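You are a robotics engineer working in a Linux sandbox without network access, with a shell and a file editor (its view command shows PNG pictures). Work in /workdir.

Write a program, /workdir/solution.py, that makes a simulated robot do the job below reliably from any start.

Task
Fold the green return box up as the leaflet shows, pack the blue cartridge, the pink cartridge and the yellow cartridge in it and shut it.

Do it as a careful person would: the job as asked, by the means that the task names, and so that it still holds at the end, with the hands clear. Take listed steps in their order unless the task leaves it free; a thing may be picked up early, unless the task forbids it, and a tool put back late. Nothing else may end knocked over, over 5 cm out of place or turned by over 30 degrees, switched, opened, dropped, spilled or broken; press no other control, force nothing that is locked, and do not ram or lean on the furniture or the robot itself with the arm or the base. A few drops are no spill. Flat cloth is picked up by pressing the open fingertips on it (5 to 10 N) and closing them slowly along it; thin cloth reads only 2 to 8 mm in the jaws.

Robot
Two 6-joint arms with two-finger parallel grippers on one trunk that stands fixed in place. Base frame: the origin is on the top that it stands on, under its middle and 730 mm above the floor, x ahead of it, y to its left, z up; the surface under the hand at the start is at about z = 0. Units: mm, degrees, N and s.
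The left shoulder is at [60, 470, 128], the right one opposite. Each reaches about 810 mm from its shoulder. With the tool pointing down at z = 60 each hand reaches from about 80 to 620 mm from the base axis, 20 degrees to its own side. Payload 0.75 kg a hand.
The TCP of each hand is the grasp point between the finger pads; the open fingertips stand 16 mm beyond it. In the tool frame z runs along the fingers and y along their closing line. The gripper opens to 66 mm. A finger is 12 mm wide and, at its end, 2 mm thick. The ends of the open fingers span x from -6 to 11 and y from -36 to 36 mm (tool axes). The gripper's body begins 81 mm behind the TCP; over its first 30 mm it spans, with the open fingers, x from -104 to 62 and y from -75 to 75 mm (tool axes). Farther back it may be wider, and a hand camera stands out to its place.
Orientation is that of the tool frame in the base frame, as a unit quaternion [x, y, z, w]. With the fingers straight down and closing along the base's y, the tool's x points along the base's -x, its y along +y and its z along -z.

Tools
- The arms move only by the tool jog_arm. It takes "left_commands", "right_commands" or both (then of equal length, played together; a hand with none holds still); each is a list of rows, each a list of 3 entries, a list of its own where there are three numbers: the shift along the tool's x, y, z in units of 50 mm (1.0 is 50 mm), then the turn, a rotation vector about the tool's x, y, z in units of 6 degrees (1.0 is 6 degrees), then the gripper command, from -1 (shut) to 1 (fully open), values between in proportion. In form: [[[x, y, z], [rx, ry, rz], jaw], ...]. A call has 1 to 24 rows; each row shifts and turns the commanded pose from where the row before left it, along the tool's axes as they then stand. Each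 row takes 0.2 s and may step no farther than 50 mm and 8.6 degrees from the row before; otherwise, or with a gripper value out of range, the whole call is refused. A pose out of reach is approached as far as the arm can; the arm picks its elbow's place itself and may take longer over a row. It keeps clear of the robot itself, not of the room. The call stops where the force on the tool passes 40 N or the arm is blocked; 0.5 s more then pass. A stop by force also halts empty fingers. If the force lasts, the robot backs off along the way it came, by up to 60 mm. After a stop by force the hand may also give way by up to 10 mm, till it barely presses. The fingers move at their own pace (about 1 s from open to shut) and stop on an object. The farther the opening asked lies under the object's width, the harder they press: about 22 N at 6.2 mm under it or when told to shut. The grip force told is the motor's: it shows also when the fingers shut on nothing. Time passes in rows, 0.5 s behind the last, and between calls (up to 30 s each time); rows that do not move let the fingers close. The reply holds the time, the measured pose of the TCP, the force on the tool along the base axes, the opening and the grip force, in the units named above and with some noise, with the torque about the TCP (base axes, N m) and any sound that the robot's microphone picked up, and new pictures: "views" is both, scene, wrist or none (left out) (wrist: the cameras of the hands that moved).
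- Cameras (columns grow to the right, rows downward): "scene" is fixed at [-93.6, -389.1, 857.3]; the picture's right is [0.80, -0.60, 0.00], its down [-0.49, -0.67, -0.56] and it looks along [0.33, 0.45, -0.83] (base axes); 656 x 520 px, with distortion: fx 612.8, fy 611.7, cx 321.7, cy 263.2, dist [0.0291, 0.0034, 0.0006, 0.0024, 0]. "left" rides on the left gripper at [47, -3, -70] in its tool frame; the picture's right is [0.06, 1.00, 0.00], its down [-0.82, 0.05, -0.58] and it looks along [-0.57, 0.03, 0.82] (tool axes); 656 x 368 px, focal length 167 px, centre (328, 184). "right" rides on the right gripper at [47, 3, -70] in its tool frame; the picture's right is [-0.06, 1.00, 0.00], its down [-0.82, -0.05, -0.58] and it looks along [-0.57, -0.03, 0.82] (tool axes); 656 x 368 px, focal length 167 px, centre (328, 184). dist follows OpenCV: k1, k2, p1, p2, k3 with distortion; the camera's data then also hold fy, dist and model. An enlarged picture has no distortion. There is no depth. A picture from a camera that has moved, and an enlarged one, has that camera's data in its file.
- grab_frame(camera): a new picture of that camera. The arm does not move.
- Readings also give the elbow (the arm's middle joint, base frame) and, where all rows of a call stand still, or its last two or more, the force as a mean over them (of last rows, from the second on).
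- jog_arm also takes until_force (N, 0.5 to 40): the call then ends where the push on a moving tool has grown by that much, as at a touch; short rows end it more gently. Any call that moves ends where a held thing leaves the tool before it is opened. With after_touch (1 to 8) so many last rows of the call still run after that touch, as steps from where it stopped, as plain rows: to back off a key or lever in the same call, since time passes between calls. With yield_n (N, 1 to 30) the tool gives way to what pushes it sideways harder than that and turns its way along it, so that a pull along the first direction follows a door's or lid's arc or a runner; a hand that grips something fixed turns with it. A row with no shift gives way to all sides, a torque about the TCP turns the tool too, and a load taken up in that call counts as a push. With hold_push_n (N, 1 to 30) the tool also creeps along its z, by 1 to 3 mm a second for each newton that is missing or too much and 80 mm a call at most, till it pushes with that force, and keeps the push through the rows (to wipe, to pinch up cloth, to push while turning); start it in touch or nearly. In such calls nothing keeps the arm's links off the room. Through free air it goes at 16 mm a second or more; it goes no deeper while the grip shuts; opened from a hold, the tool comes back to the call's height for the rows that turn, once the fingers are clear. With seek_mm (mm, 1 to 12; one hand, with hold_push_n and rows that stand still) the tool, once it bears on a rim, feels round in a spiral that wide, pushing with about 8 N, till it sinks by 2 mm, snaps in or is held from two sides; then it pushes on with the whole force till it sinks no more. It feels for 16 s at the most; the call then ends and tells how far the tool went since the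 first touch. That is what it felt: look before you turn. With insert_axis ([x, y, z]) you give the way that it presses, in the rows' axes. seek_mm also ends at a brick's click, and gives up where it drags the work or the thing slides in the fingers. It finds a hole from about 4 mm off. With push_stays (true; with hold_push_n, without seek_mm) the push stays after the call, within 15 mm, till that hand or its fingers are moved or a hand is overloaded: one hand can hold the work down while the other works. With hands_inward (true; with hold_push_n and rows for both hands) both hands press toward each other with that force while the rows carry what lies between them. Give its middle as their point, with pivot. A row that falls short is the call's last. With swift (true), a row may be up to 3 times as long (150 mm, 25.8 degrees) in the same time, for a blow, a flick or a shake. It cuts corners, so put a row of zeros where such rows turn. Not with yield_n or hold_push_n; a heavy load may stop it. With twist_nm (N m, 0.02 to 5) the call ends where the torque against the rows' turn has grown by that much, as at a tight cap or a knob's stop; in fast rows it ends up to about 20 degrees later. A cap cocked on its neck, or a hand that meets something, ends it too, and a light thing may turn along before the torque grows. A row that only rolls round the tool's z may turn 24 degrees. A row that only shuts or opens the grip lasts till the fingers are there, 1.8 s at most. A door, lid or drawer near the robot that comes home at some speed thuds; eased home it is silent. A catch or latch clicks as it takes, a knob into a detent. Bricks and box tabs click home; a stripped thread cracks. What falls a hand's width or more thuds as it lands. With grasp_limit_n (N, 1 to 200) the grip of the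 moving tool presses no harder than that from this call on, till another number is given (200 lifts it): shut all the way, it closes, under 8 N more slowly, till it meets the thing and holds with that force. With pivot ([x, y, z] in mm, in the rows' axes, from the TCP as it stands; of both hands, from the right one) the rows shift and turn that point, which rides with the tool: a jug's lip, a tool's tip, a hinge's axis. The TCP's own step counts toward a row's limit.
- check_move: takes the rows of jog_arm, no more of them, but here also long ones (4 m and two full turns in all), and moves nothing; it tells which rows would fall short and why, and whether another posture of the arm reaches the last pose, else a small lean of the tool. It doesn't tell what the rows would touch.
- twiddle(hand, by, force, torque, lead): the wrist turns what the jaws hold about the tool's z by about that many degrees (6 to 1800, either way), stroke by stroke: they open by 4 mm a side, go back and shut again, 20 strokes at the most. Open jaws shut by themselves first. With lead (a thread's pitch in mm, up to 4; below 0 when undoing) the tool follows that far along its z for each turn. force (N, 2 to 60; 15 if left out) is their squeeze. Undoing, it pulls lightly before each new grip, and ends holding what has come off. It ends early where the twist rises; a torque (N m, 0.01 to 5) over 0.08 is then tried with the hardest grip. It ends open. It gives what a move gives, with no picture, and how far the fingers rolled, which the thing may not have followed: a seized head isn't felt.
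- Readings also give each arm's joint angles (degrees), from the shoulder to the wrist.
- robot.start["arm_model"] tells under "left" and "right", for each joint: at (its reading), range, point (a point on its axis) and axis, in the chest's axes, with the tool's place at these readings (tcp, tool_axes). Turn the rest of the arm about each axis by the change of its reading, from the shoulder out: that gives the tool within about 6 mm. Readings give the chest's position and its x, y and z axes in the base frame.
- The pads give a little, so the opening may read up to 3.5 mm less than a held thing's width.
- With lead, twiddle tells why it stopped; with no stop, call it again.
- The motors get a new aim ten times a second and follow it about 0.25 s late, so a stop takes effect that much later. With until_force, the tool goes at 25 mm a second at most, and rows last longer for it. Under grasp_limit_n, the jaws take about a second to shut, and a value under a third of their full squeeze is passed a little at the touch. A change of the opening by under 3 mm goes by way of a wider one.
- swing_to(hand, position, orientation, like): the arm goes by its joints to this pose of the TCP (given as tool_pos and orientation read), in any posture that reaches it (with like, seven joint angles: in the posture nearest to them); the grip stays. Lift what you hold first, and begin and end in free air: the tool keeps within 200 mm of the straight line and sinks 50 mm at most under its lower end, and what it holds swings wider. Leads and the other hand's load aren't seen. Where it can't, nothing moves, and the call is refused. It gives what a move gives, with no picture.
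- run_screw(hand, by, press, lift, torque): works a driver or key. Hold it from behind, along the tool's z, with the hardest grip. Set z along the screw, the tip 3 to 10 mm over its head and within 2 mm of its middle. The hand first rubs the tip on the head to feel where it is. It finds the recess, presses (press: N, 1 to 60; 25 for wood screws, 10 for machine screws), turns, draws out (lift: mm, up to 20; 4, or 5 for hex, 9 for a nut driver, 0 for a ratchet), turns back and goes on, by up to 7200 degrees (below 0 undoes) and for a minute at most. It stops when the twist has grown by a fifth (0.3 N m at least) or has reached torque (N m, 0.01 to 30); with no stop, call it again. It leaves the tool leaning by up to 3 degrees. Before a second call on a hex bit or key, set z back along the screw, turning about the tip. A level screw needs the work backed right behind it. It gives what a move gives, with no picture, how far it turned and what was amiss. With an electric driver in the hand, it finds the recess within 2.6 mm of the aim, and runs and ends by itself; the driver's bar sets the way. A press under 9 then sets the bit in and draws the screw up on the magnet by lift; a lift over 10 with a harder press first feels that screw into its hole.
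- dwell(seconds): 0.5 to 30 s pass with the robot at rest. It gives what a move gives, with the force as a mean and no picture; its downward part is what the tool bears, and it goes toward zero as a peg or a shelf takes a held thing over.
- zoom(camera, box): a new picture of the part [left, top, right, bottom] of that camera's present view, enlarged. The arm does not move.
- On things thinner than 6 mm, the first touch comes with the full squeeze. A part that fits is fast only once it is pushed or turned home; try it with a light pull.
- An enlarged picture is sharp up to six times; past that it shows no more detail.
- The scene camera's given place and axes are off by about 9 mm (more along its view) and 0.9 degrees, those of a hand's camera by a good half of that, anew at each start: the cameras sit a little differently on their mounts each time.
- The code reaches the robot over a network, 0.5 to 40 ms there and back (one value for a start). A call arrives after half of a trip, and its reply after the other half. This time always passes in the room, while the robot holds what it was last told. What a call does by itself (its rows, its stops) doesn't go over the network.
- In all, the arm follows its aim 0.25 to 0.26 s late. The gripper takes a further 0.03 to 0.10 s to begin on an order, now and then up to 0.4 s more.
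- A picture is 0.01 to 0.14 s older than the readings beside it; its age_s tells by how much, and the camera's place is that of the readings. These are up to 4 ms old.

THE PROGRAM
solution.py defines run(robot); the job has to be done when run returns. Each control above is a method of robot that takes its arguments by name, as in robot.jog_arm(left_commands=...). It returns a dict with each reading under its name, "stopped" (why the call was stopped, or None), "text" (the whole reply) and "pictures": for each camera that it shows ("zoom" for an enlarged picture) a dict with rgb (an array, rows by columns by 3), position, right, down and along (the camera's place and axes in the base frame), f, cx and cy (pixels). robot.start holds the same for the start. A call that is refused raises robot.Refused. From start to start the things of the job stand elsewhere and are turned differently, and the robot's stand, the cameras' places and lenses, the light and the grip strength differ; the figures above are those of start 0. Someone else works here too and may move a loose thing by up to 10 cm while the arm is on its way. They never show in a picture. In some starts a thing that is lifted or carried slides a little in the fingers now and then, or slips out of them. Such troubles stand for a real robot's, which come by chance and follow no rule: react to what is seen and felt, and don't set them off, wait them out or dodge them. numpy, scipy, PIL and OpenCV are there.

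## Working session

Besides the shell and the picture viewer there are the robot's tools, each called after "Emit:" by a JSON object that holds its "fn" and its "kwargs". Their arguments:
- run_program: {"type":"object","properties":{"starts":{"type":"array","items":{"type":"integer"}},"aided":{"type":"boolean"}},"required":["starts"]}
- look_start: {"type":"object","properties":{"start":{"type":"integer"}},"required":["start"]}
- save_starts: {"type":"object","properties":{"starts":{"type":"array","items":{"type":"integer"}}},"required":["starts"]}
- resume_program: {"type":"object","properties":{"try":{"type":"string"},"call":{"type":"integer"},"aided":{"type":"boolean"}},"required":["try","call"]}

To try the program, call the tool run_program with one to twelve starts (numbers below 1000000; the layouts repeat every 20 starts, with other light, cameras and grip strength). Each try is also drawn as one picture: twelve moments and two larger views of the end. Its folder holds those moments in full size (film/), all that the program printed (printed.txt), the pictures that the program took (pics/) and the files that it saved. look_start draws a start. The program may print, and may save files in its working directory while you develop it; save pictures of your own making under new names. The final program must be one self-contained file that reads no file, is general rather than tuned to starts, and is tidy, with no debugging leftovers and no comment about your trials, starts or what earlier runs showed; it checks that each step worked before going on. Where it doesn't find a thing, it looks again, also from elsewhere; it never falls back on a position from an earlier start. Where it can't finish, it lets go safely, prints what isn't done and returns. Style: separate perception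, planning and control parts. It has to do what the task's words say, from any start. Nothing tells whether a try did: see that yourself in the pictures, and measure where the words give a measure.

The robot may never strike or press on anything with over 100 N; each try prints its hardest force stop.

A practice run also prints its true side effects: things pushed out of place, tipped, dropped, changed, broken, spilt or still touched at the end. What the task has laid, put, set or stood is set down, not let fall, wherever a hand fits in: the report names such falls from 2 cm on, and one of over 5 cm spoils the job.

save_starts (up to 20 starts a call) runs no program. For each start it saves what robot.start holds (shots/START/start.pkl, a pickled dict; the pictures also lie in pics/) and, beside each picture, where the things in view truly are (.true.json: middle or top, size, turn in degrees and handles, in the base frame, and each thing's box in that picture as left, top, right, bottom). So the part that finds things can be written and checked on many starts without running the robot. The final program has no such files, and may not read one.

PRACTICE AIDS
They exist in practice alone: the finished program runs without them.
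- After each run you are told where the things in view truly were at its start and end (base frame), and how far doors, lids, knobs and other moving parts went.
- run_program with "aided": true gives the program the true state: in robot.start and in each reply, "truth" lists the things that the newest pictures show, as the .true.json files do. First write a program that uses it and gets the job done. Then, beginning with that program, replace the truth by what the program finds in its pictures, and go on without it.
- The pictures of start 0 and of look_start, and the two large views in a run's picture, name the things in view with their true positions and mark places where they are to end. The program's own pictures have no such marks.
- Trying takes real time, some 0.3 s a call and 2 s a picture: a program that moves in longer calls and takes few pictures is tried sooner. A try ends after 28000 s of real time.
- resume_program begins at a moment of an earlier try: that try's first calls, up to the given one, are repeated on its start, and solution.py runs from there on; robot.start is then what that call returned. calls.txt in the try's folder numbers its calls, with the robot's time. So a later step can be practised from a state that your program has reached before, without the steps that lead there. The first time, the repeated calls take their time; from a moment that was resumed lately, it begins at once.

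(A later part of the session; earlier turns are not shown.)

View /workdir/v/a.png

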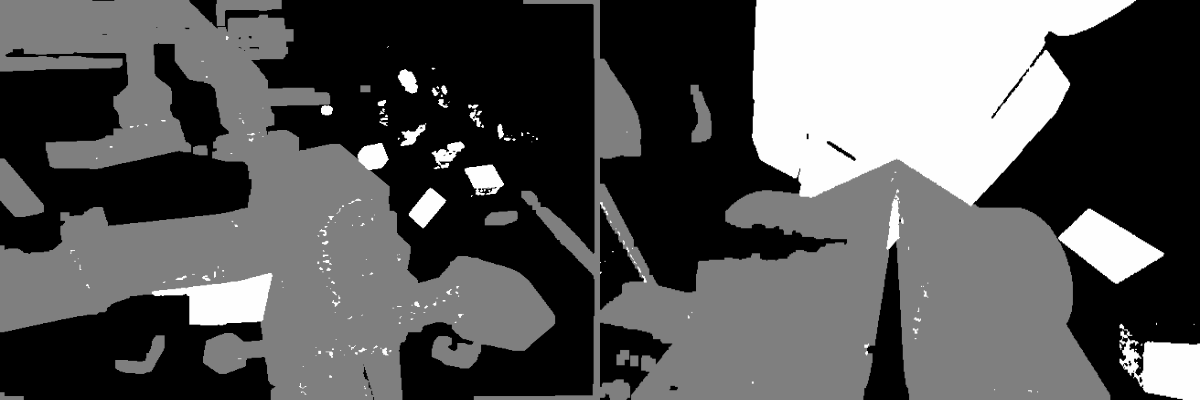

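```bash
cd /workdir; for s in 2 6; do echo == $s; sed -n '/CK1/,/CK3/p' runs/066_start$s/log.txt | grep -a -v '^#[0-9]*   look[0-9] [0-9/]* d\[[^]]*\] *$' | cut -c1-170; done
```

```text
== 2
#177 CK1 lay the blank ready clock 316 real 472 T[230 55 3] 
#195 pry right side 1 table -1.0 card 1.8 angle -1.3 width 58.2 54.8 11.2
#201   look2 420/37 d[-7.5 -1.6 0.8] RS20/19
#218 pry left side -1 table -0.1 card 2.2 angle -1.6 width 59.2 54.0 2.4
#224   look2 458/61 d[-7.7 -1.1 0.2] LS21/19
#250 fold right side 153 [-1.8  0.9 -0.8] T[231 56 4] RS148 RBE-30 RFE-30 LS19
#255   look3 583/191 d[-7.2 -1.0 0.1] RS90/89 RBE-19/-20 RFE-18/-20
#270 drag [215.  85.] 5.1 [ 0.8 -1.  -0.2] T[223 84 5] RBE-20 RFE-20 LS19
#300 fold left side 153 [-1.2  0.3  1.5] T[224 85 5] RBE-20 RFE-20 LS154 LBE-56 LFE-56
#305   look3 614/184 d[-8.4 -0.8 0.0] LS91/91 LBE11/-29 LFE-30/-29
#307 CK2 fold the side walls up clock 514 real 801 T[224 86 4] RBE-20 RFE-20 LBE-29 LFE-29
#311   look2 526/236 d[-7.4 -0.9 0.7] RBE-20/-20 LBE11/-29
#316   look3 784/276 d[-7.4 -1.1 0.7] LBE12/-29
#327 ear right back ear 164 2.9 [-0.4 -3.3 -1.2] T[226 88 4] RS87 RBE160 RFE-19 LBE-29 LFE-29
#334   look3 719/228 d[-7.8 -1.0 0.2] RBE95/94 LBE12/-29
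#340   look3 860/250 d[-7.8 -1.1 0.2] LBE1/-29
#345   look3 871/254 d[-7.8 -1.2 0.2] LBE2/-29
#356   ! stopped in row 2 (left hand): the force on the tool passed its limit at 45 N (the readings are from after the stop); the commanded pose is now the measured one [
#356 TROUBLE stopped in row 2 (left hand): the force on the tool passed its limit at 45 N (the readings are from after the stop); the commanded pose is now the measured o
#368   look2 482/256 d[-8.7 -1.1 0.7] LS90/79 LBE1/-25
#371   look2 684/136 d[-8.4 -1.3 0.7] LBE-25/-25
#392 ear left back ear 164 2.7 [-4.1 -5.3 -1. ] T[224 92 3] RBE94 RFE-19 LS82 LBE159 LFE-27
#399   look3 716/239 d[-7.9 -1.9 -0.2] LBE96/94
#413 drag [200.  85.] 3.8 [ 1.7 -0.3 -0.4] T[209 84 2] RBE94 RFE-19 LS82 LBE93 LFE-27
#422   look2 629/202 d[-8.2 -1.7 0.0] RFE-20/-19
#442 ear right front ear 145 3.1 [-6.4  6.3 -2.8] T[210 79 2] RS88 RBE94 RFE150 LS82 LBE93 LFE-27
#449   look3 653/196 d[-8.0 -1.4 0.0] RFE89/88
#472 drag [215.  85.] 14.0 [-4.5  2.5 -0.3] [ 0.3  0.6 -0.2] T[216 82 9] RS88 RBE94 RFE88 LS82 LBE93 LFE-27
#485   look3 709/157 d[-7.8 -0.4 0.4] LFE-27/-27
#503 ear left front ear 145 3.4 [-4.8  3.6 -1.9] T[218 79 9] BW3 RS88 RBE94 RFE88 LBE93 LFE146
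#510   look3 842/246 d[-8.1 -0.8 0.7] LFE-1/86
#516   look3 700/317 d[-7.8 -0.2 0.8] LFE-1/86
#521   look3 683/312 d[-7.7 -0.2 0.8] LFE-2/86
#531 ear left front ear 145 0.0 [-1.6 -1.2 -1.3] T[221 75 10] RS88 RBE94 RFE88 LBE93 LFE162
#538   look3 736/383 d[-8.3 -0.3 0.2] LFE-1/94
#544   look3 688/320 d[-8.0 0.2 0.2] LFE1/94
#550   look3 671/347 d[-8.0 0.3 0.2] LFE1/94
#562 ear left front ear 145 0.1 [-1.5  0.2 -1. ] T[222 72 10] RS88 RBE94 RFE88 LS81 LBE93 LFE151
#569   look3 643/302 d[-8.5 -0.5 0.1] LFE2/94
#571 TROUBLE the left front ear does not stay folded bend:2008<fold_ears:2021<attempt:1964
#583   look2 491/217 d[-7.1 -1.1 0.3] LFE2/94
#587   look2 473/217 d[-8.0 0.8 0.3] LFE2/94
#592   look3 600/331 d[-7.0 -0.3 0.3] LFE2/94
#605 ear left front ear 145 0.0 [-1.6  0.8 -0.5] T[223 70 10] RS88 RBE94 RFE88 LS82 LBE93 LFE153
#612   look3 741/338 d[-8.1 -0.8 0.2] LFE93/94
#614 CK3 turn the ears in clock 966 real 1579 T[223 69 10] RS88 RBE94 RFE88 LS82 LBE93 LFE94
== 6
#192 CK1 lay the blank ready clock 341 real 486 T[233 -53 -179] 
#208 pry right side 1 table 0.7 card 3.4 angle -1.7 width 57.1 55.1 9.3
#214   look2 574/49 d[1.8 1.3 -0.1] RS20/19
#233 pry left side -1 table 1.1 card 3.6 angle -1.1 width 56.0 51.8 0.0
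#239   look2 610/46 d[1.8 0.2 0.1] LS-1/0
#253 pry left side -1 table 1.1 card 3.7 angle -1.5 width 55.4 54.7 9.6
#259   look2 555/40 d[2.2 1.0 -0.0] LS22/19
#283 fold right side 153 [ 1.9 -2.7 -0. ] T[233 -54 -179] RS150 RBE-39 RFE-39 LS19
#288   look3 681/428 d[1.6 0.9 0.2] RS91/91 RBE1/-28 RFE-28/-28
#295   look2 672/132 d[1.4 0.8 0.3] RBE1/-28
#300   look3 837/179 d[1.4 0.9 0.3] RBE1/-28
#321 fold left side 153 [-1.3  2.   0.4] T[235 -58 -178] RBE-28 RFE-28 LS153 LBE-48 LFE-48
#326   look3 781/287 d[2.2 0.9 0.1] RBE1/-28 LS94/94 LBE-40/-40 LFE-40/-40
#328 CK2 fold the side walls up clock 548 real 809 T[235 -58 -178] RBE-28 RFE-28 LS94 LBE-40 LFE-40
#332   look2 636/195 d[2.0 1.2 0.2] RBE25/-28
#337   look3 804/237 d[2.0 1.0 0.2] RBE25/-28
#349 ear right back ear 164 0.0 [-0.4 -1.3 -1.9] T[235 -60 -178] RBE-28 RFE-28 LS94 LBE-40 LFE-40
#356   look3 887/325 d[1.7 0.7 0.1] RBE3/-28
#362   look3 767/308 d[1.4 0.4 0.2] RBE1/-28
#367   look3 767/300 d[1.5 0.2 0.1] RBE1/-28
#375   ! stopped in row 2 (right hand): the force on the tool passed its limit at 50 N (the readings are from after the stop); the commanded pose is now the measured one 
#375 TROUBLE stopped in row 2 (right hand): the force on the tool passed its limit at 50 N (the readings are from after the stop); the commanded pose is now the measured 
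#387   look2 672/208 d[1.7 0.5 0.6] RBE1/-20
#390   look2 682/355 d[1.5 0.7 0.6] RBE-21/-20
#411 ear right back ear 164 2.1 [-5.4  1.1 -1.8] T[238 -64 -179] RS79 RBE158 RFE-27 LS94 LBE-40 LFE-40
#418   look3 734/381 d[2.1 0.5 0.4] RBE92/92
#424   look3 894/303 d[1.3 0.7 0.3] LBE-40/-40
#440 ear left back ear 164 2.5 [0.6 3.3 0.7] T[239 -67 -179] RS82 RBE92 RFE-27 LS86 LBE158 LFE-40
#447   look3 747/344 d[1.5 0.7 0.3] LBE93/93
#473 drag [215. -55.] 169.3 [-1.3 -2.9 -0.1] [-1.5  0.2  0.1] T[230 -57 174] RS82 RBE92 RFE-27 LS88 LBE93 LFE-40
#496 drag [215. -55.] 173.8 [5.9 0.4 0.1] T[217 -53 175] RS82 RBE92 RFE-27 LS88 LBE93 LFE-40
#521 drag [215. -55.] 169.3 [-3.3 -2.1  0.3] [ 0.3  1.9 -0.2] T[218 -53 171] RS82 RBE92 RFE-27 LS88 LBE93 LFE-40
#534   look3 765/138 d[1.4 1.3 0.7] RFE-28/-27
#551 ear right front ear 145 2.3 [-3.2 -3.5 -2.7] T[218 -51 170] RS87 RBE92 RFE144 LS88 LBE93 LFE-40
#558   look3 816/173 d[0.9 1.3 0.4] RFE74/86
#564   look3 1029/153 d[1.9 1.3 0.4] LFE-40/-40
#583 ear left front ear 145 3.4 [-5.7 -5.4 -2.3] T[218 -47 171] RS87 RBE92 RFE85 LBE93 LFE151
#590   look3 775/213 d[1.2 1.4 -0.1] LFE89/89
#592 CK3 turn the ears in clock 918 real 1423 T[218 -47 171] RS87 RBE92 RFE85 LBE93
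```

```bash
cd /workdir; for s in 0 6 9; do echo == $s; grep -a -B4 -A6 'not in the jaws' runs/066_start$s/log.txt | cut -c1-170; done; sed -n '/^class Chain/,/^class Room/p' src/2model.py | grep -n -A22 'def spheres' | head -60; grep -n -A14 '^def hand_spheres' src/2model.py
```

```text
== 0
#974   cart pink 7.7 [270. -69.] 16.0 d [  4.5 -17.2] 89.4
#977   cart pink 1.4 [273. -51.] 16.0 d [8.2 1. ] 1.0
#980   look2 577/353 d[3.5 -0.8 -1.1] WT81/94
#982   cart yellow 0.7 [ 420. -315.] 16.0 d [ 0.4 -4.1] -1.0
#986 TROUBLE the yellow cartridge is not in the jaws carry:1663<pack:2071<attempt:1964
#993   look2 596/234 d[3.6 -2.3 -1.4] WT82/94
#997   look2 538/298 d[3.3 -2.4 -1.1] WT82/94
#999   cart yellow 2.1 [ 450. -260.] 16.0 d [ 1.3 -5.5] -4.7
#1001   cart yellow 0.6 [ 451. -259.] 16.0 d [ 2.3 -4.6] -1.6
#1017   cart yellow 0.6 [225. -52.] 16.0 d [2.3 0.5] -1.2
#1020   look2 541/334 d[3.2 -1.9 -1.2] WT83/94
== 6
#944   look3 705/362 d[2.0 0.8 0.1] IW92/85 BW42/-0 L3/1 LF65/67
#946 CK7 raise the back wall clock 1426 real 2210 T[230 64 180] WT94 IW85 LF67 RLW95 LLW95 LBE92
#950   look3 720/357 d[2.1 0.4 0.1] IW92/85
#952   cart blue 0.7 [419. 316.] 16.0 d [-4.  -0.7] -0.0
#958 TROUBLE the blue cartridge is not in the jaws carry:1663<pack:2071<attempt:1964
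#969   look2 560/212 d[2.1 -0.0 0.2] IW92/85
#973   look2 541/300 d[2.1 0.1 0.2] IW92/85
#975   cart blue 8.7 [399. 382.] 16.0 d [ -4.3 -24.4] -87.0
#977   cart blue 5.8 [397. 390.] 16.0 d [ -6.3 -16.4] 88.1
#979   cart blue 1.1 [399. 406.] 16.0 d [-4.4 -0.2] 0.2
#981   cart blue 0.8 [398. 405.] 16.0 d [-5.  -0.8] -0.4
== 9
#422   look3 739/127 d[3.7 -0.6 0.3] 
#432 pry inner -1 table 0.2 card 2.5 angle -1.9 width 54.4 53.3 12.6
#439   look3 725/124 d[3.2 -0.7 0.0] IW18/17
#441   cart yellow 0.9 [ 187. -208.] 16.0 d [ 1.6 -1.9] -0.1
#444 TROUBLE the yellow cartridge is not in the jaws carry:1663<clear_away:1621<make_room:1563<roll_front:2030<attempt:1964
#455   look2 772/148 d[3.0 -1.5 -0.0] 
#457   cart yellow 0.7 [ 238. -217.] 16.0 d [ 1.8 -2.8] 0.2
#459   cart yellow 0.8 [ 237. -217.] 16.0 d [ 1.2 -2.6] 0.2
#478   cart yellow 0.9 [ 419. -246.] 16.0 d [ 0.6 -4.3] 0.1
#482   look2 744/136 d[1.9 -2.1 -0.0] 
#487   look3 959/166 d[2.5 -1.3 -0.1] 
33:    def spheres(self, q, opening):
34-        """The hand and the forearm."""
35-        M, points, _ = self.links(q)
36-        return np.r_[hand_spheres(M, opening), spheres(np.linspace(points[2], points[4], 7), 36)]
37-
38-    def solve(self, target, q):
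39-        """Joint angles near q for this pose, or None if it is out of reach."""
40-        q = np.array(q, float)
41-        for _ in range(40):
42-            M, points, axes = self.links(q)
43-            error = np.r_[target[:3, 3] - M[:3, 3], 200 * rotvec(target[:3, :3] @ M[:3, :3].T)]
44-            if np.abs(error).max() < 0.02:
45-                return q
46-            J = np.r_[np.cross(axes, M[:3, 3] - points).T, 200 * axes.T]
47-            step = np.linalg.solve(J.T @ J + 4 * np.eye(6), J.T @ error)
48-            q += step * min(1, 0.4 / np.abs(step).max())
49-        return None
50-
51-    def posture(self, target):
52-        """The elbow-up joint angles for this pose, or None."""
53-        wrist = apply(target, (0, 0, -200)) - self.shoulder
54-        home = self.points[4] - self.shoulder
55-        q = np.radians([0, 20, 85, 0, 75, 0])
176:def hand_spheres(M, opening):
177-    """A gripper as spheres: its two cameras first, then its palm and its fingers."""
178-    fingers = [(2, side * (opening / 2 + out), z, radius) for side in (1, -1)
179-               for out, z, radius in ((8, -55, 24), (5, -20, 14), (2, 8, 8))]
180-    parts = np.r_[CAMERAS, PALM, fingers]
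181-    return spheres(apply(M, parts[:, :3]), parts[:, 3])
182-
183-
184-class Chain:
185-    """Kinematics of one arm, and how its soft joints trail their command."""
186-    USED = [0, 1, 3, 4, 5, 6]
187-    COMPLIANCE = np.radians([0.62, 0.165, 0.165, 0.78, 0.6, 1.5])
188-    FRICTION = np.radians([0.30, 0.24, 0.47, 0.18, 0.16, 0.33])
189-    FRICTION_PER_NM = np.radians([0, 0.07, 0, 0, 0, 0])
190-    MASSES = np.array([0, 0.8, 0.32, 0.41, 0.12, 0.6])
```

```bash
cd /workdir; grep -a -A1 -h -E 'fold (right|left) side' runs/066_start*/log.txt | grep -a -v '^--' | sed -E 's/look3 [0-9/]* d\[[^]]*\]//; s/T\[[^]]*\]//' | paste - - | cut -c1-190; echo; grep -a -A1 -h -E ' ear (right|left)' runs/066_start*/log.txt | grep -a -v '^--' | paste - - | sed -E 's/look3 [0-9/]* d\[[^]]*\]//; s/T\[[^]]*\][^#]*#[0-9]*//; s/^#[0-9]* ear //' | cut -c1-90 | sort | column -c 200
```

```text
#221 fold right side 153 [-1.8 -0.7  1.4]  RS154 RBE-53 RFE-53 LS19	#226    RS95/94 RBE-41/-40 RFE-41/-41
#255 fold left side 153 [1.1 1.8 2.3]  RS94 RBE-40 RFE-40 LS155 LBE-60 LFE-60	#260    LS92/92 LBE-34/-33 LFE-33/-33
#266 fold right side 153 [-1.6  1.1 -0.3]  RS150 RBE-39 RFE-39 LS19	#271    RS94/94 RBE-37/-37 RFE-38/-37
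#303 fold left side 153 [-1.1 -2.4  3. ]  RS93 RBE-37 RFE-37 LS157 LBE-66 LFE-66	#308    LS93/93 LBE-37/-36 LFE-37/-37
#319 fold right side 153 [-0.4 -0.6  3.6]  RS156 RBE-64 RFE-64 LS19	#324    RS92/92 RBE-34/-34 RFE-34/-34
#351 fold left side 153 [-1.   0.3  2.4]  RS92 RBE-34 RFE-34 LS155 LBE-60 LFE-61	#356    LS92/92 LBE-33/-33 LFE-33/-33
#249 fold right side 153 [-2.7 -1.2 -0.6]  RS147 RBE-28 RFE-28 LS19	#254    RS73/90 RBE-14/-23 RFE-22/-23
#279 fold right side 167 [-2.8  1.8 -1.5]  RS161 RBE-76 RFE-76 LS19	#284    RS94/96 RBE-46/-44 RFE-47/-44
#317 fold left side 153 [0.7 1.4 0.6]  RS96 RBE-44 RFE-44 LS150 LBE-40 LFE-40	#322    LS91/91 LBE-26/-26 LFE-26/-26
#272 fold right side 153 [-1.1  0.4  0.7]  RS151 RBE-45 RFE-45 LS20	#277    RS90/90 RBE-25/-25 RFE-26/-25
#306 fold left side 153 [-0.3  0.8  1.1]  RBE-25 RFE-25 LS154 LBE-59 LFE-59	#311    LS90/90 LBE-32/-32 LFE-31/-32
#250 fold right side 153 [-1.8  0.9 -0.8]  RS148 RBE-30 RFE-30 LS19	#255    RS90/89 RBE-19/-20 RFE-18/-20
#300 fold left side 153 [-1.2  0.3  1.5]  RBE-20 RFE-20 LS154 LBE-56 LFE-56	#305    LS91/91 LBE11/-29 LFE-30/-29
#260 fold right side 153 [-2.1 -2.  -0.5]  RS149 RBE-34 RFE-34 LS19	#265    RS93/94 RBE-37/-38 RFE-39/-38
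#296 fold left side 153 [ 1.1  4.1 -1.2]  RS94 RBE-38 RFE-38 LS148 LBE-30 LFE-30	#301    LS90/88 LBE-17/-18 LFE-18/-18
#289 fold right side 153 [-1.4 -0.2  0.8]  RS153 RBE-48 RFE-48 LS20	#294    RS95/94 RBE-41/-41 RFE-41/-41
#326 fold left side 153 [-0.8  0.5  4.1]  RS94 RBE-41 RFE-41 LS158 LBE-68 LFE-68	#331    LS93/93 LBE-38/-38 LFE-38/-38
#284 fold right side 153 [-1.7 -0.1 -0.3]  RS150 RBE-37 RFE-37 LS19	#289    RS95/94 RBE-39/-40 RFE-39/-40
#316 fold left side 153 [2.1 2.  1.5]  RS94 RBE-40 RFE-40 LS154 LBE-53 LFE-53	#321    LS91/91 LBE1/-30 LFE-30/-30
#283 fold right side 153 [ 1.9 -2.7 -0. ]  RS150 RBE-39 RFE-39 LS19	#288    RS91/91 RBE1/-28 RFE-28/-28
#321 fold left side 153 [-1.3  2.   0.4]  RBE-28 RFE-28 LS153 LBE-48 LFE-48	#326    RBE1/-28 LS94/94 LBE-40/-40 LFE-40/-40
#252 fold right side 153 [-6.1 -2.3 -1.1]  RS147 RBE-28 RFE-28 LS20	#257    RS93/92 RBE-34/-34 RFE-35/-34
#286 fold left side 153 [-2.8 -2.1  2. ]  RS92 RBE-34 RFE-34 LS158 LBE-66 LFE-66	#291    LS93/94 LBE-38/-38 LFE-37/-38
bash: column: command not found
```

```bash
cd /workdir; grep -a -h -E ' pry ' runs/066_start*/log.txt | awk '{print $3,$4,$(NF-2),$(NF-1),$NF}' | sort | column -c 200; grep -a -h -E 'CK[6-9]|swept|shut|lowered' runs/066_start*/log.txt | cut -c1-160; grep -a -c ' drag ' runs/066_start*/log.txt | tr '\n' ' '
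```

```text
#874 CK6 fold the lid's wings and flap in clock 1357 real 2232 T[221 -57 1] LF71 RLW97 RBE92 LLW94 LBE98
#929 CK7 raise the back wall clock 1450 real 2403 T[222 -58 0] WT94 IW85 LF67 RLW96 RBE92 LLW93 LBE98
#1020 CK8 pack the cartridges clock 1577 real 2600 T[222 -58 0] WT94 IW85 BW43 LF67 RLW96 RBE92 LLW93 LBE98
#1042 lowered [ 0.1 -2.5  2.7] F[[-2 8 0] [3 4 -3]] T[222 -60 -1] WT94 IW85 L56 LF67 RLW96 RBE92 LLW93 LBE98
#1047 swept [-2.1  4.8  4.5] [ 0.  -2.   2.2] F[[-1 7 5] [-2 -9 -2]] T[223 -61 -1] WT94 IW85 L55 LF103 RLW96 RBE92 LLW93 LBE98
#1054 shut [59.2 59.2] T[223 -71 -1] WT94 IW85 L94 LF86 RLW96 LLW93
#1063 CK9 shut the lid clock 1656 real 2759 T[223 -71 -1] WT94 IW85 BW88 L95 LF85 RLW96 LLW93
#817 CK6 fold the lid's wings and flap in clock 1245 real 1931 T[201 -56 -3] LF70 RLW95 RBE92 LLW94
#873 CK7 raise the back wall clock 1339 real 2067 T[202 -56 -3] WT94 IW85 LF67 RLW95 RBE92 LLW94
#957 CK8 pack the cartridges clock 1440 real 2193 T[202 -56 -3] WT94 IW85 BW43 LF67 RLW95 RBE92 LLW94
#978 lowered [ 2.1 -0.2  0.6] F[[-3 8 2] [2 4 -2]] T[202 -58 -3] WT94 IW85 L55 LF67 RLW95 RBE92 LLW94
#983 swept [-2.4  5.   5.5] [2.2 0.3 0.5] F[[-1 7 5] [-3 -9 -2]] T[202 -59 -3] WT94 IW85 L54 LF104 RLW95 RBE92 LLW94
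#990 shut [58.4 58.3] T[202 -66 -4] WT94 IW85 L95 LF85 RLW94 LLW93
#999 CK9 shut the lid clock 1516 real 2313 T[202 -66 -4] WT94 IW85 BW88 L94 LF85 RLW94 LLW93
#960 CK6 fold the lid's wings and flap in clock 1544 real 2543 T[216 -52 1] WT88 LF69 RLW95 RBE92 LLW93 LBE92
#1021 CK7 raise the back wall clock 1644 real 2735 T[218 -52 -1] WT94 IW85 LF67 RLW95 RBE92 LLW93 LBE92
#1095 CK8 pack the cartridges clock 1739 real 2895 T[218 -52 -1] WT94 IW85 BW43 LF67 RLW95 RBE92 LLW93 LBE92
#1116 lowered [ 1.5 -1.   1.6] F[[-2 7 1] [4 4 -3]] T[219 -55 0] WT94 IW85 L54 LF67 RLW95 RBE92 LLW93 LBE92
#1121 swept [2.1 3.4 6.6] [ 1.5 -0.6  1.7] F[[-2 8 5] [-3 -7 -2]] T[219 -55 0] WT94 IW85 L54 LF103 RLW95 RBE92 LLW93 LBE92
#1128 shut [58.  57.9] T[220 -63 -1] WT94 IW85 L94 LF86 RLW95 LLW92
#1138 CK9 shut the lid clock 1818 real 3033 T[219 -63 -1] WT94 IW85 BW88 L94 LF86 RLW95 LLW92
#887 CK6 fold the lid's wings and flap in clock 1328 real 2056 T[227 59 179] WT88 LF70 RLW95 LLW95 LBE92
#946 CK7 raise the back wall clock 1426 real 2210 T[230 64 180] WT94 IW85 LF67 RLW95 LLW95 LBE92
#1055 CK8 pack the cartridges clock 1590 real 2435 T[230 64 180] WT94 IW85 BW42 LF67 RLW95 LLW95 LBE92
#1075 lowered [-3.2 -0.2 -1.1] F[[3 -4 -3] [-2 -7 1]] T[230 66 180] WT94 IW85 L54 LF67 RLW95 LLW95 LBE92
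#1080 swept [-1.4 -4.8  5.7] [-3.1 -0.6 -0.7] F[[-4 8 -2] [-2 -7 4]] T[230 66 180] WT94 IW85 L54 LF98 RLW95 LLW95 LBE92
#1090 shut [58.3 58.3] T[231 74 -179] WT94 IW85 L95 LF85 RLW95 LLW94
#1099 CK9 shut the lid clock 1668 real 2570 T[231 74 -179] WT94 IW85 BW88 L95 LF85 RLW95 LLW94
runs/066_start0/log.txt:4 runs/066_start1/log.txt:4 runs/066_start10/log.txt:5 runs/066_start11/log.txt:2 runs/066_start15/log.txt:6 runs/066_start2/log.txt:5 runs/066_start3/log.txt:2 runs/066_start4/log.txt:3 runs/066_start5/log.txt:4 runs/066_start6/log.txt:5 runs/066_start8/log.txt:1 runs/066_start9/log.txt:3 bash: column: command not found
```

```bash
cd /workdir; grep -a -A1 -h -E ' ear (right|left)' runs/066_start*/log.txt | grep -a -v '^--' | paste - - | sed -E 's/look3 [0-9/]* d\[[^]]*\]//; s/\[[^#]*#[0-9]*//; s/^#[0-9]* ear //; s/ +/ /g' | cut -c1-50 | sort | paste - - - -; grep -a -h -E ' pry ' runs/066_start*/log.txt | sed -E 's/^#[0-9]* pry //; s/-?1 table.*width//' | sort | paste - - - - - -;  grep -a -h -E 'fold (right wing|left wing|flap)' -A1 runs/066_start*/log.txt | grep -a -v '^--' | paste - - | sed -E 's/look3 [0-9/]* d\[[^]]*\]//; s/T\[[^]]*\]//' | cut -c1-150
```

```text
left back ear 164 0.0 LBE100/100	left back ear 164 0.0 LBE104/103	left back ear 164 0.0 LBE2/99	left back ear 164 2.3 LBE1/92
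left back ear 164 2.3 LBE91/92	left back ear 164 2.4 LBE96/94	left back ear 164 2.5 LBE91/93	left back ear 164 2.5 LBE92/92
left back ear 164 2.5 LBE93/93	left back ear 164 2.5 LBE93/93	left back ear 164 2.6 LBE93/92	left back ear 164 2.6 LBE94/93
left back ear 164 2.7 LBE1/93	left back ear 164 2.7 LBE96/94	left front ear 145 0.0 LFE-1/94	left front ear 145 0.0 LFE93/94
left front ear 145 0.1 LFE2/94	left front ear 145 2.4 LFE85/86	left front ear 145 2.4 LFE86/86	left front ear 145 2.5 LFE86/86
left front ear 145 2.6 LFE85/86	left front ear 145 2.6 LFE86/87	left front ear 145 2.8 LFE85/87	left front ear 145 2.8 LFE87/86
left front ear 145 2.9 LFE87/87	left front ear 145 3.4 LFE-1/86	left front ear 145 3.4 LFE89/89	left front ear 145 4.0 LFE87/87
right back ear 164 0.0 RBE3/-28	right back ear 164 2.1 RBE92/92	right back ear 164 2.1 RBE93/93 LBE0/-30	right back ear 164 2.5 RBE93/92
right back ear 164 2.5 RBE93/92	right back ear 164 2.6 RBE93/93	right back ear 164 2.7 RBE93/92	right back ear 164 2.7 RBE93/93
right back ear 164 2.9 RBE95/94 LBE12/-29	right back ear 164 3.0 RBE94/93	right back ear 164 3.4 RBE92/92	right back ear 164 3.6 RBE92/92
right front ear 145 2.1 RFE87/86	right front ear 145 2.2 RFE87/87	right front ear 145 2.2 RFE87/88	right front ear 145 2.3 RFE74/86
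right front ear 145 2.3 RFE86/85	right front ear 145 2.3 RFE87/86	right front ear 145 2.4 RFE86/85	right front ear 145 2.6 RFE86/85
right front ear 145 2.8 RFE87/87	right front ear 145 3.1 RFE89/88	right front ear 145 3.3 RFE89/89	
flap  45.0 45.1 6.0	flap  46.0 45.9 8.3	flap  46.8 46.5 12.1	flap  47.2 46.8 12.8	inner  52.9 48.9 0.0	inner  53.2 49.4 0.0
inner  53.2 53.1 7.2	inner  53.5 53.1 9.8	inner  53.8 49.4 0.0	inner  53.9 53.4 7.0	inner  54.0 52.8 11.1	inner  54.3 49.7 0.1
inner  54.4 53.3 12.6	inner  54.8 53.1 6.5	inner  54.9 53.0 10.2	inner  55.0 53.2 11.4	inner  55.9 52.7 6.0	left side  55.4 54.7 9.6
left side  55.7 55.1 15.3	left side  56.0 51.8 0.0	left side  56.6 54.8 12.7	left side  57.1 55.3 7.9	left side  57.3 54.7 12.9	left side  57.8 55.3 12.6
left side  57.9 55.2 12.0	left side  58.7 54.7 8.0	left side  58.7 55.0 11.9	left side  59.0 55.1 8.7	left side  59.2 54.0 2.4	left wing  48.3 46.8 12.3
left wing  49.0 47.0 10.5	left wing  49.6 46.9 14.9	left wing  52.3 47.1 11.5	right side  56.3 55.0 8.7	right side  56.5 54.9 8.7	right side  56.5 54.9 9.2
right side  56.6 54.2 8.5	right side  56.6 55.0 15.1	right side  57.0 54.7 12.2	right side  57.1 55.1 9.3	right side  57.5 54.9 7.0	right side  57.5 55.0 9.9
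right side  58.2 51.4 0.1	right side  58.2 54.8 11.2	right side  60.3 55.4 9.1	right wing  46.9 42.5 0.0	right wing  48.0 46.4 7.5	right wing  48.1 47.2 16.0
right wing  48.8 46.9 9.2	right wing  49.3 47.0 10.4				
#755 fold flap 120 [0.1 0.  0.5]  LF120 RBE92 LBE98	#760    LF73/71
#831 fold right wing 158 [1.  0.4 1.6]  LF71 RLW163 RBE92 LLW20 LBE98	#836    RLW97/97
#867 fold left wing 158 [-1.1 -0.9  0.3]  LF71 RLW97 RBE92 LLW159 LBE98	#872    LLW94/94
#698 fold flap 120 [-0.   0.5  0.6]  LF120 RBE92	#703    FW82/90 LF72/70
#773 fold right wing 158 [0.2 0.9 0.9]  LF70 RLW159 RBE92 LLW20	#778    WT79/88 RLW95/95
#810 fold left wing 158 [-0.8 -0.   0.3]  LF70 RLW95 RBE92 LLW160	#815    WT75/88 LLW94/94
#791 fold flap 120 [ 0.9 -0.3  0.1]  LF118 RBE92 LBE92	#796    LF71/70
#908 fold right wing 158 [-0.   0.3  0.7]  WT88 LF69 RLW159 RBE92 LLW20 LBE92	#913    RLW95/95
#953 fold left wing 158 [-1.3 -0.4 -0.1]  WT88 LF69 RLW95 RBE92 LLW158 LBE92	#958    LLW93/93
#754 fold flap 120 [0.2 0.2 0.5]  WT88 LF119 RBE92 LBE92	#759    LF71/70
#848 fold right wing 158 [-0.3 -0.   0.8]  WT88 LF70 RLW159 LLW20 LBE92	#853    RLW95/95
#880 fold left wing 158 [-0.7  0.2 -0.1]  WT88 LF70 RLW95 LLW157 LBE92	#885    LLW95/95
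```

```bash
cd /workdir; grep -a -h -B2 -A3 -E 'short' runs/066_start*/log.txt | cut -c1-260; grep -a -h 'short' runs/066_start*/texts.txt | cut -c1-500;  grep -a -B3 -A3 'pry:' runs/066_start6/log.txt | cut -c1-250; sed -n 150,175p src/2model.py; sed -n 191,271p src/2model.py | grep -n -A12 'def links'
```

```text
#802   look2 604/98 d[3.6 -0.1 -0.5] 
#814 pry right wing 1 table 1.0 card 3.5 angle -1.6 width 48.0 46.4 7.5
#816   ! None ["left hand out of reach, approached as far as the arm can: row 1 (row 1: the arm can't take that pose from this posture; short by 0.0 mm and 3.0 degree"]
#816 TROUBLE a move fell short send:1350<grip:1424<pry:1731<start_crease:1697<fold_up:2012
#824   look2 500/162 d[2.9 -1.2 -0.0] RLW0/21
#827   look2 523/166 d[3.0 -0.9 0.0] RLW0/21
#841 pry right wing 1 table 0.9 card 3.3 angle -1.9 width 46.9 42.5 0.0
--816 jog_arm left hand out of reach, approached as far as the arm can: row 1 (row 1: the arm can't take that pose from this posture; short by 0.0 mm and 3.0 degrees) / stops so far: 1, the hardest at 40 N
#785   look2 693/194 d[2.0 0.7 0.4] RLW21/21
#788   look2 767/151 d[2.4 0.4 0.5] 
#799   ! stopped in row 1 (right hand): the force on the tool passed its limit at 40 N (the readings are from after the stop); the commanded pose is now the measured one []
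#799 TROUBLE stopped in row 1 (right hand): the force on the tool passed its limit at 40 N (the readings are from after the stop); the commanded pose is now the measured one send:1350<grip:1424<pry:1724<start_crease:1697<fold_up:2012
#807   look2 577/189 d[1.9 0.1 -0.1] 
#810   look2 721/154 d[2.0 0.8 -0.2] 
#820 pry left wing -1 table 1.0 card 3.4 angle -1.4 width 48.3 46.8 12.3
        self.box = None
        self.leaflet = None
        self.cartridges = {}

    def sheet(self):
        return spheres(np.empty((0, 3)) if self.leaflet is None else apply(self.leaflet, self.SHEET), 5)

    def furniture(self):
        return np.r_[self.MAST, self.FEET, self.sheet()]

    def loose(self, but=None):
        return np.concatenate([np.empty((0, 4))] + [cartridge.spheres() for colour, cartridge in
                                                    self.cartridges.items() if colour != but])

    def everything(self):
        return np.r_[self.furniture(), self.loose(), self.box.spheres() if self.box else np.empty((0, 4))]

    def packed(self, colour):
        x, y, _ = apply(inverse(self.box.pose), self.cartridges[colour].pose[:3, 3])
        return self.box['front'] > 70 and abs(x) < 70 and abs(y) < 50


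CAMERAS = np.array([(50, 0, -75, 20), (-80, 0, -122, 34), (-45, 0, -125, 25)], float)
PALM = np.array([(0, 58, -92, 30), (0, -58, -92, 30), (0, 0, -95, 34), (0, 0, -145, 40), (0, 0, -200, 48)], float)


12:    def links(self, q):
13-        """The tool pose and each joint's point and axis."""
14-        R, p = np.eye(3), np.zeros(3)
15-        points, axes = np.empty((6, 3)), np.empty((6, 3))
16-        for i in range(6):
17-            points[i], axes[i] = R @ self.points[i] + p, R @ self.axes[i]
18-            step = rot(self.axes[i] * (q[i] - self.at[i]))
19-            R = R @ step
20-            p = points[i] - R @ self.points[i]
21-        return pose(R, p) @ self.home, points, axes
22-
23-    def forward(self, q):
24-        return self.links(q)[0]
```

```bash
cd /workdir; cat ed.py; head -20 src/1geo.py; cat mock.py | head -50; sed -n '/CK0/,/CK1/p' runs/066_start10/log.txt | cut -c1-130 | head -22; cat build
```

```text
import glob,sys
def R(a,b,n=1):
    fs=[f for f in sorted(glob.glob('/workdir/src/[1-7]*.py')) if a in open(f).read()]
    c=sum(open(f).read().count(a) for f in fs)
    if c!=n: print('!! count',c,'for',a[:70]);return
    for f in fs: s=open(f).read();open(f,'w').write(s.replace(a,b))
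def B(start,end,new):
    fs=[f for f in sorted(glob.glob('/workdir/src/[1-7]*.py')) if start in open(f).read()]
    if len(fs)!=1: print('!! files',len(fs),start);return
    s=open(fs[0]).read();i=s.index(start);j=s.index(end,i+1) if end else len(s);open(fs[0],'w').write(s[:i]+new+s[j:])
"""Folds the green return box up, packs the three cartridges in it and shuts it."""
from collections import namedtuple
from contextlib import suppress
from itertools import product

import cv2
import numpy as np
from scipy.optimize import least_squares
from scipy.spatial.distance import cdist
from scipy.spatial.transform import Rotation

HANDS = ('left', 'right')
X, Y, UP = np.eye(3)


class Trouble(Exception):
    """A step could not be done."""


class Blocked(Trouble):
import pickle,json,glob,time,sys,traceback
src=''.join(l for f in sorted(glob.glob('src/[1-7]*.py')) for l in open(f) if '# DEV' not in l or 'TROUBLE' in l)
open('/tmp/mocksrc.py','w').write(src);exec(compile(src,'/tmp/mocksrc.py','exec'))
np.set_printoptions(precision=0,suppress=True,linewidth=200)
Chain.COMPLIANCE=Chain.COMPLIANCE*0;Chain.FRICTION=Chain.FRICTION*1e-3;Chain.FRICTION_PER_NM=Chain.FRICTION*0
def log(*a): print('   ',*a)
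def where(): return '<'.join(f'{f.name}:{f.lineno}' for f in traceback.extract_tb(sys.exc_info()[2])[::-1][:5])
class Rb:
    Refused=KeyError
    def __init__(s,st): s.start=st;s.rows=0;s.calls=0;s.pics=0
def send(s,commands,**o):
    s.robot.calls+=1;s.robot.rows+=len(next(iter(commands.values())))+2.5
    for a,p in commands.items():
        a.command=a.reading=p[-1];a.measured=a.q.copy();a.squeeze=9
        a.width=a.opening if a.opening else (37 if any(f.name=='carry' for f in traceback.extract_stack()) else 1)
def wait(s,t): s.robot.rows+=5*t
Hands.send=send;Hands.wait=wait
def press(s,a,f,t=0): a.push=-f*UP;s.clicks+=f==28;s.clicks+=f==28;s.robot.rows+=12;return True
Hands.press=press
def look(s,arms,r=None): s.robot.pics+=1+len(arms);return []
Eyes.look=look
def view(s,*a,**k): s.robot.pics+=1
Eyes.view=view;Eyes.find_all=lambda s,v:None;Eyes.find_cartridge=lambda s,c,v,t:True;Eyes.shoot=lambda s,a=None:view(s) or True;Eyes.end_batch=lambda s:True
_c=Skills.carry
def carry(s,c,p,t=0): _c(s,c,p,t);O.append(f'{c[0]}{s.room.cartridges[c].pose[:2,3]}' if not s.room.packed(c) else c[0])
Skills.carry=carry
_d=Skills.drag
_t=Skills.tow
def wrapd(f,n):
    def g(s,p):
        r=f(s,p);b=s.box.pose
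        if r: O.append(f'{n}{b[:2,3]}{yaw_of(b):.0f}')
        return r
    return g
drag=wrapd(_d,'drag');Skills.tow=wrapd(_t,'tow')
Skills.drag=drag
_l=Skills.look_from
def lf(s,*a):
    r=_l(s,*a)
    if not r: O.append('x'+a[0].hand[0])
    return r
Skills.look_from=lf
for s in sys.argv[1:]:
    T={t['name']:t for f in glob.glob(f'shots/{s}/pics/*.true.json') for t in json.load(open(f))['things']}
    st=pickle.load(open(f'shots/{s}/start.pkl','rb'));t0=time.time();rb=Rb(st);j=Job(rb);O=[]
    t=T['green return box'];j.room.box=Box(planar(*t['centre'][:2],t['yaw']))
    j.room.leaflet=find_leaflet([View(p,camera_pose(p)) for p in st['pictures'].values()])
    for c in COLOURS: t=T[c+' cartridge'];j.room.cartridges[c]=Cartridge(planar(*t['centre'][:2],t['yaw']),CARTRIDGE)
    for i,(n,f) in enumerate(j.steps()):
        try: j.attempt(f,2)
#32 CK0 find the things clock 65 real 107 T[146 195 22] 
#35   cart pink 1.0 [273. -22.] 16.0 d [ 5.  -2.1] 0.2
#57   cart pink 1.0 [420. -71.] 16.0 d [ 4.7 -1.2] 0.1
#59   cart yellow 0.8 [178. -71.] 16.0 d [3.9 2.9] 0.3
#77   cart yellow 1.0 [ 421. -141.] 16.0 d [ 4.6 -0.9] -0.6
#80   look2 431/93 d[4.6 -4.0 0.2] 
#92   look3 485/217 d[4.5 -3.8 0.0] 
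#100   ! stopped in row 5 (left hand): the force on the tool passed its limit at 40 N (the readings are from after the stop); the 
#100 TROUBLE stopped in row 5 (left hand): the force on the tool passed its limit at 40 N (the readings are from after the stop); 
#112   look2 485/13 d[5.1 -3.4 -0.2] 
#117   look2 415/126 d[4.7 -3.4 -0.4] 
#126   look3 459/254 d[4.6 -3.3 -0.6] 
#135 drag [185.  85.] 12.0 [-3.   2.5  0.6] [-0.6  0.6 -0.6] T[181 92 15] 
#144   look3 676/176 d[5.1 -2.6 -0.2] 
#198 calib True s468 l279 l363 l294 l236 l356 l366 l319 l345 l244 r278 r313 r341 r309 r343 r311 r277 r324 s465 [0.4 0.5 0.5 0.4 0.
#198 CK1 lay the blank ready clock 392 real 598 T[182 91 15] 
#!/bin/bash
# ./build final | ./build "CHEAT=True;RESUME=('064',3);UPTO=5"
cd /workdir
if [ "$1" = final ]; then cat src/[1-7]*.py | grep -v '# DEV' > solution.py; else (cat src/[1-7]*.py devtail.py; echo "$1") > solution.py; fi
python -c "import ast;ast.parse(open('solution.py').read())"; python -m pyflakes solution.py 2>/dev/null | head
```

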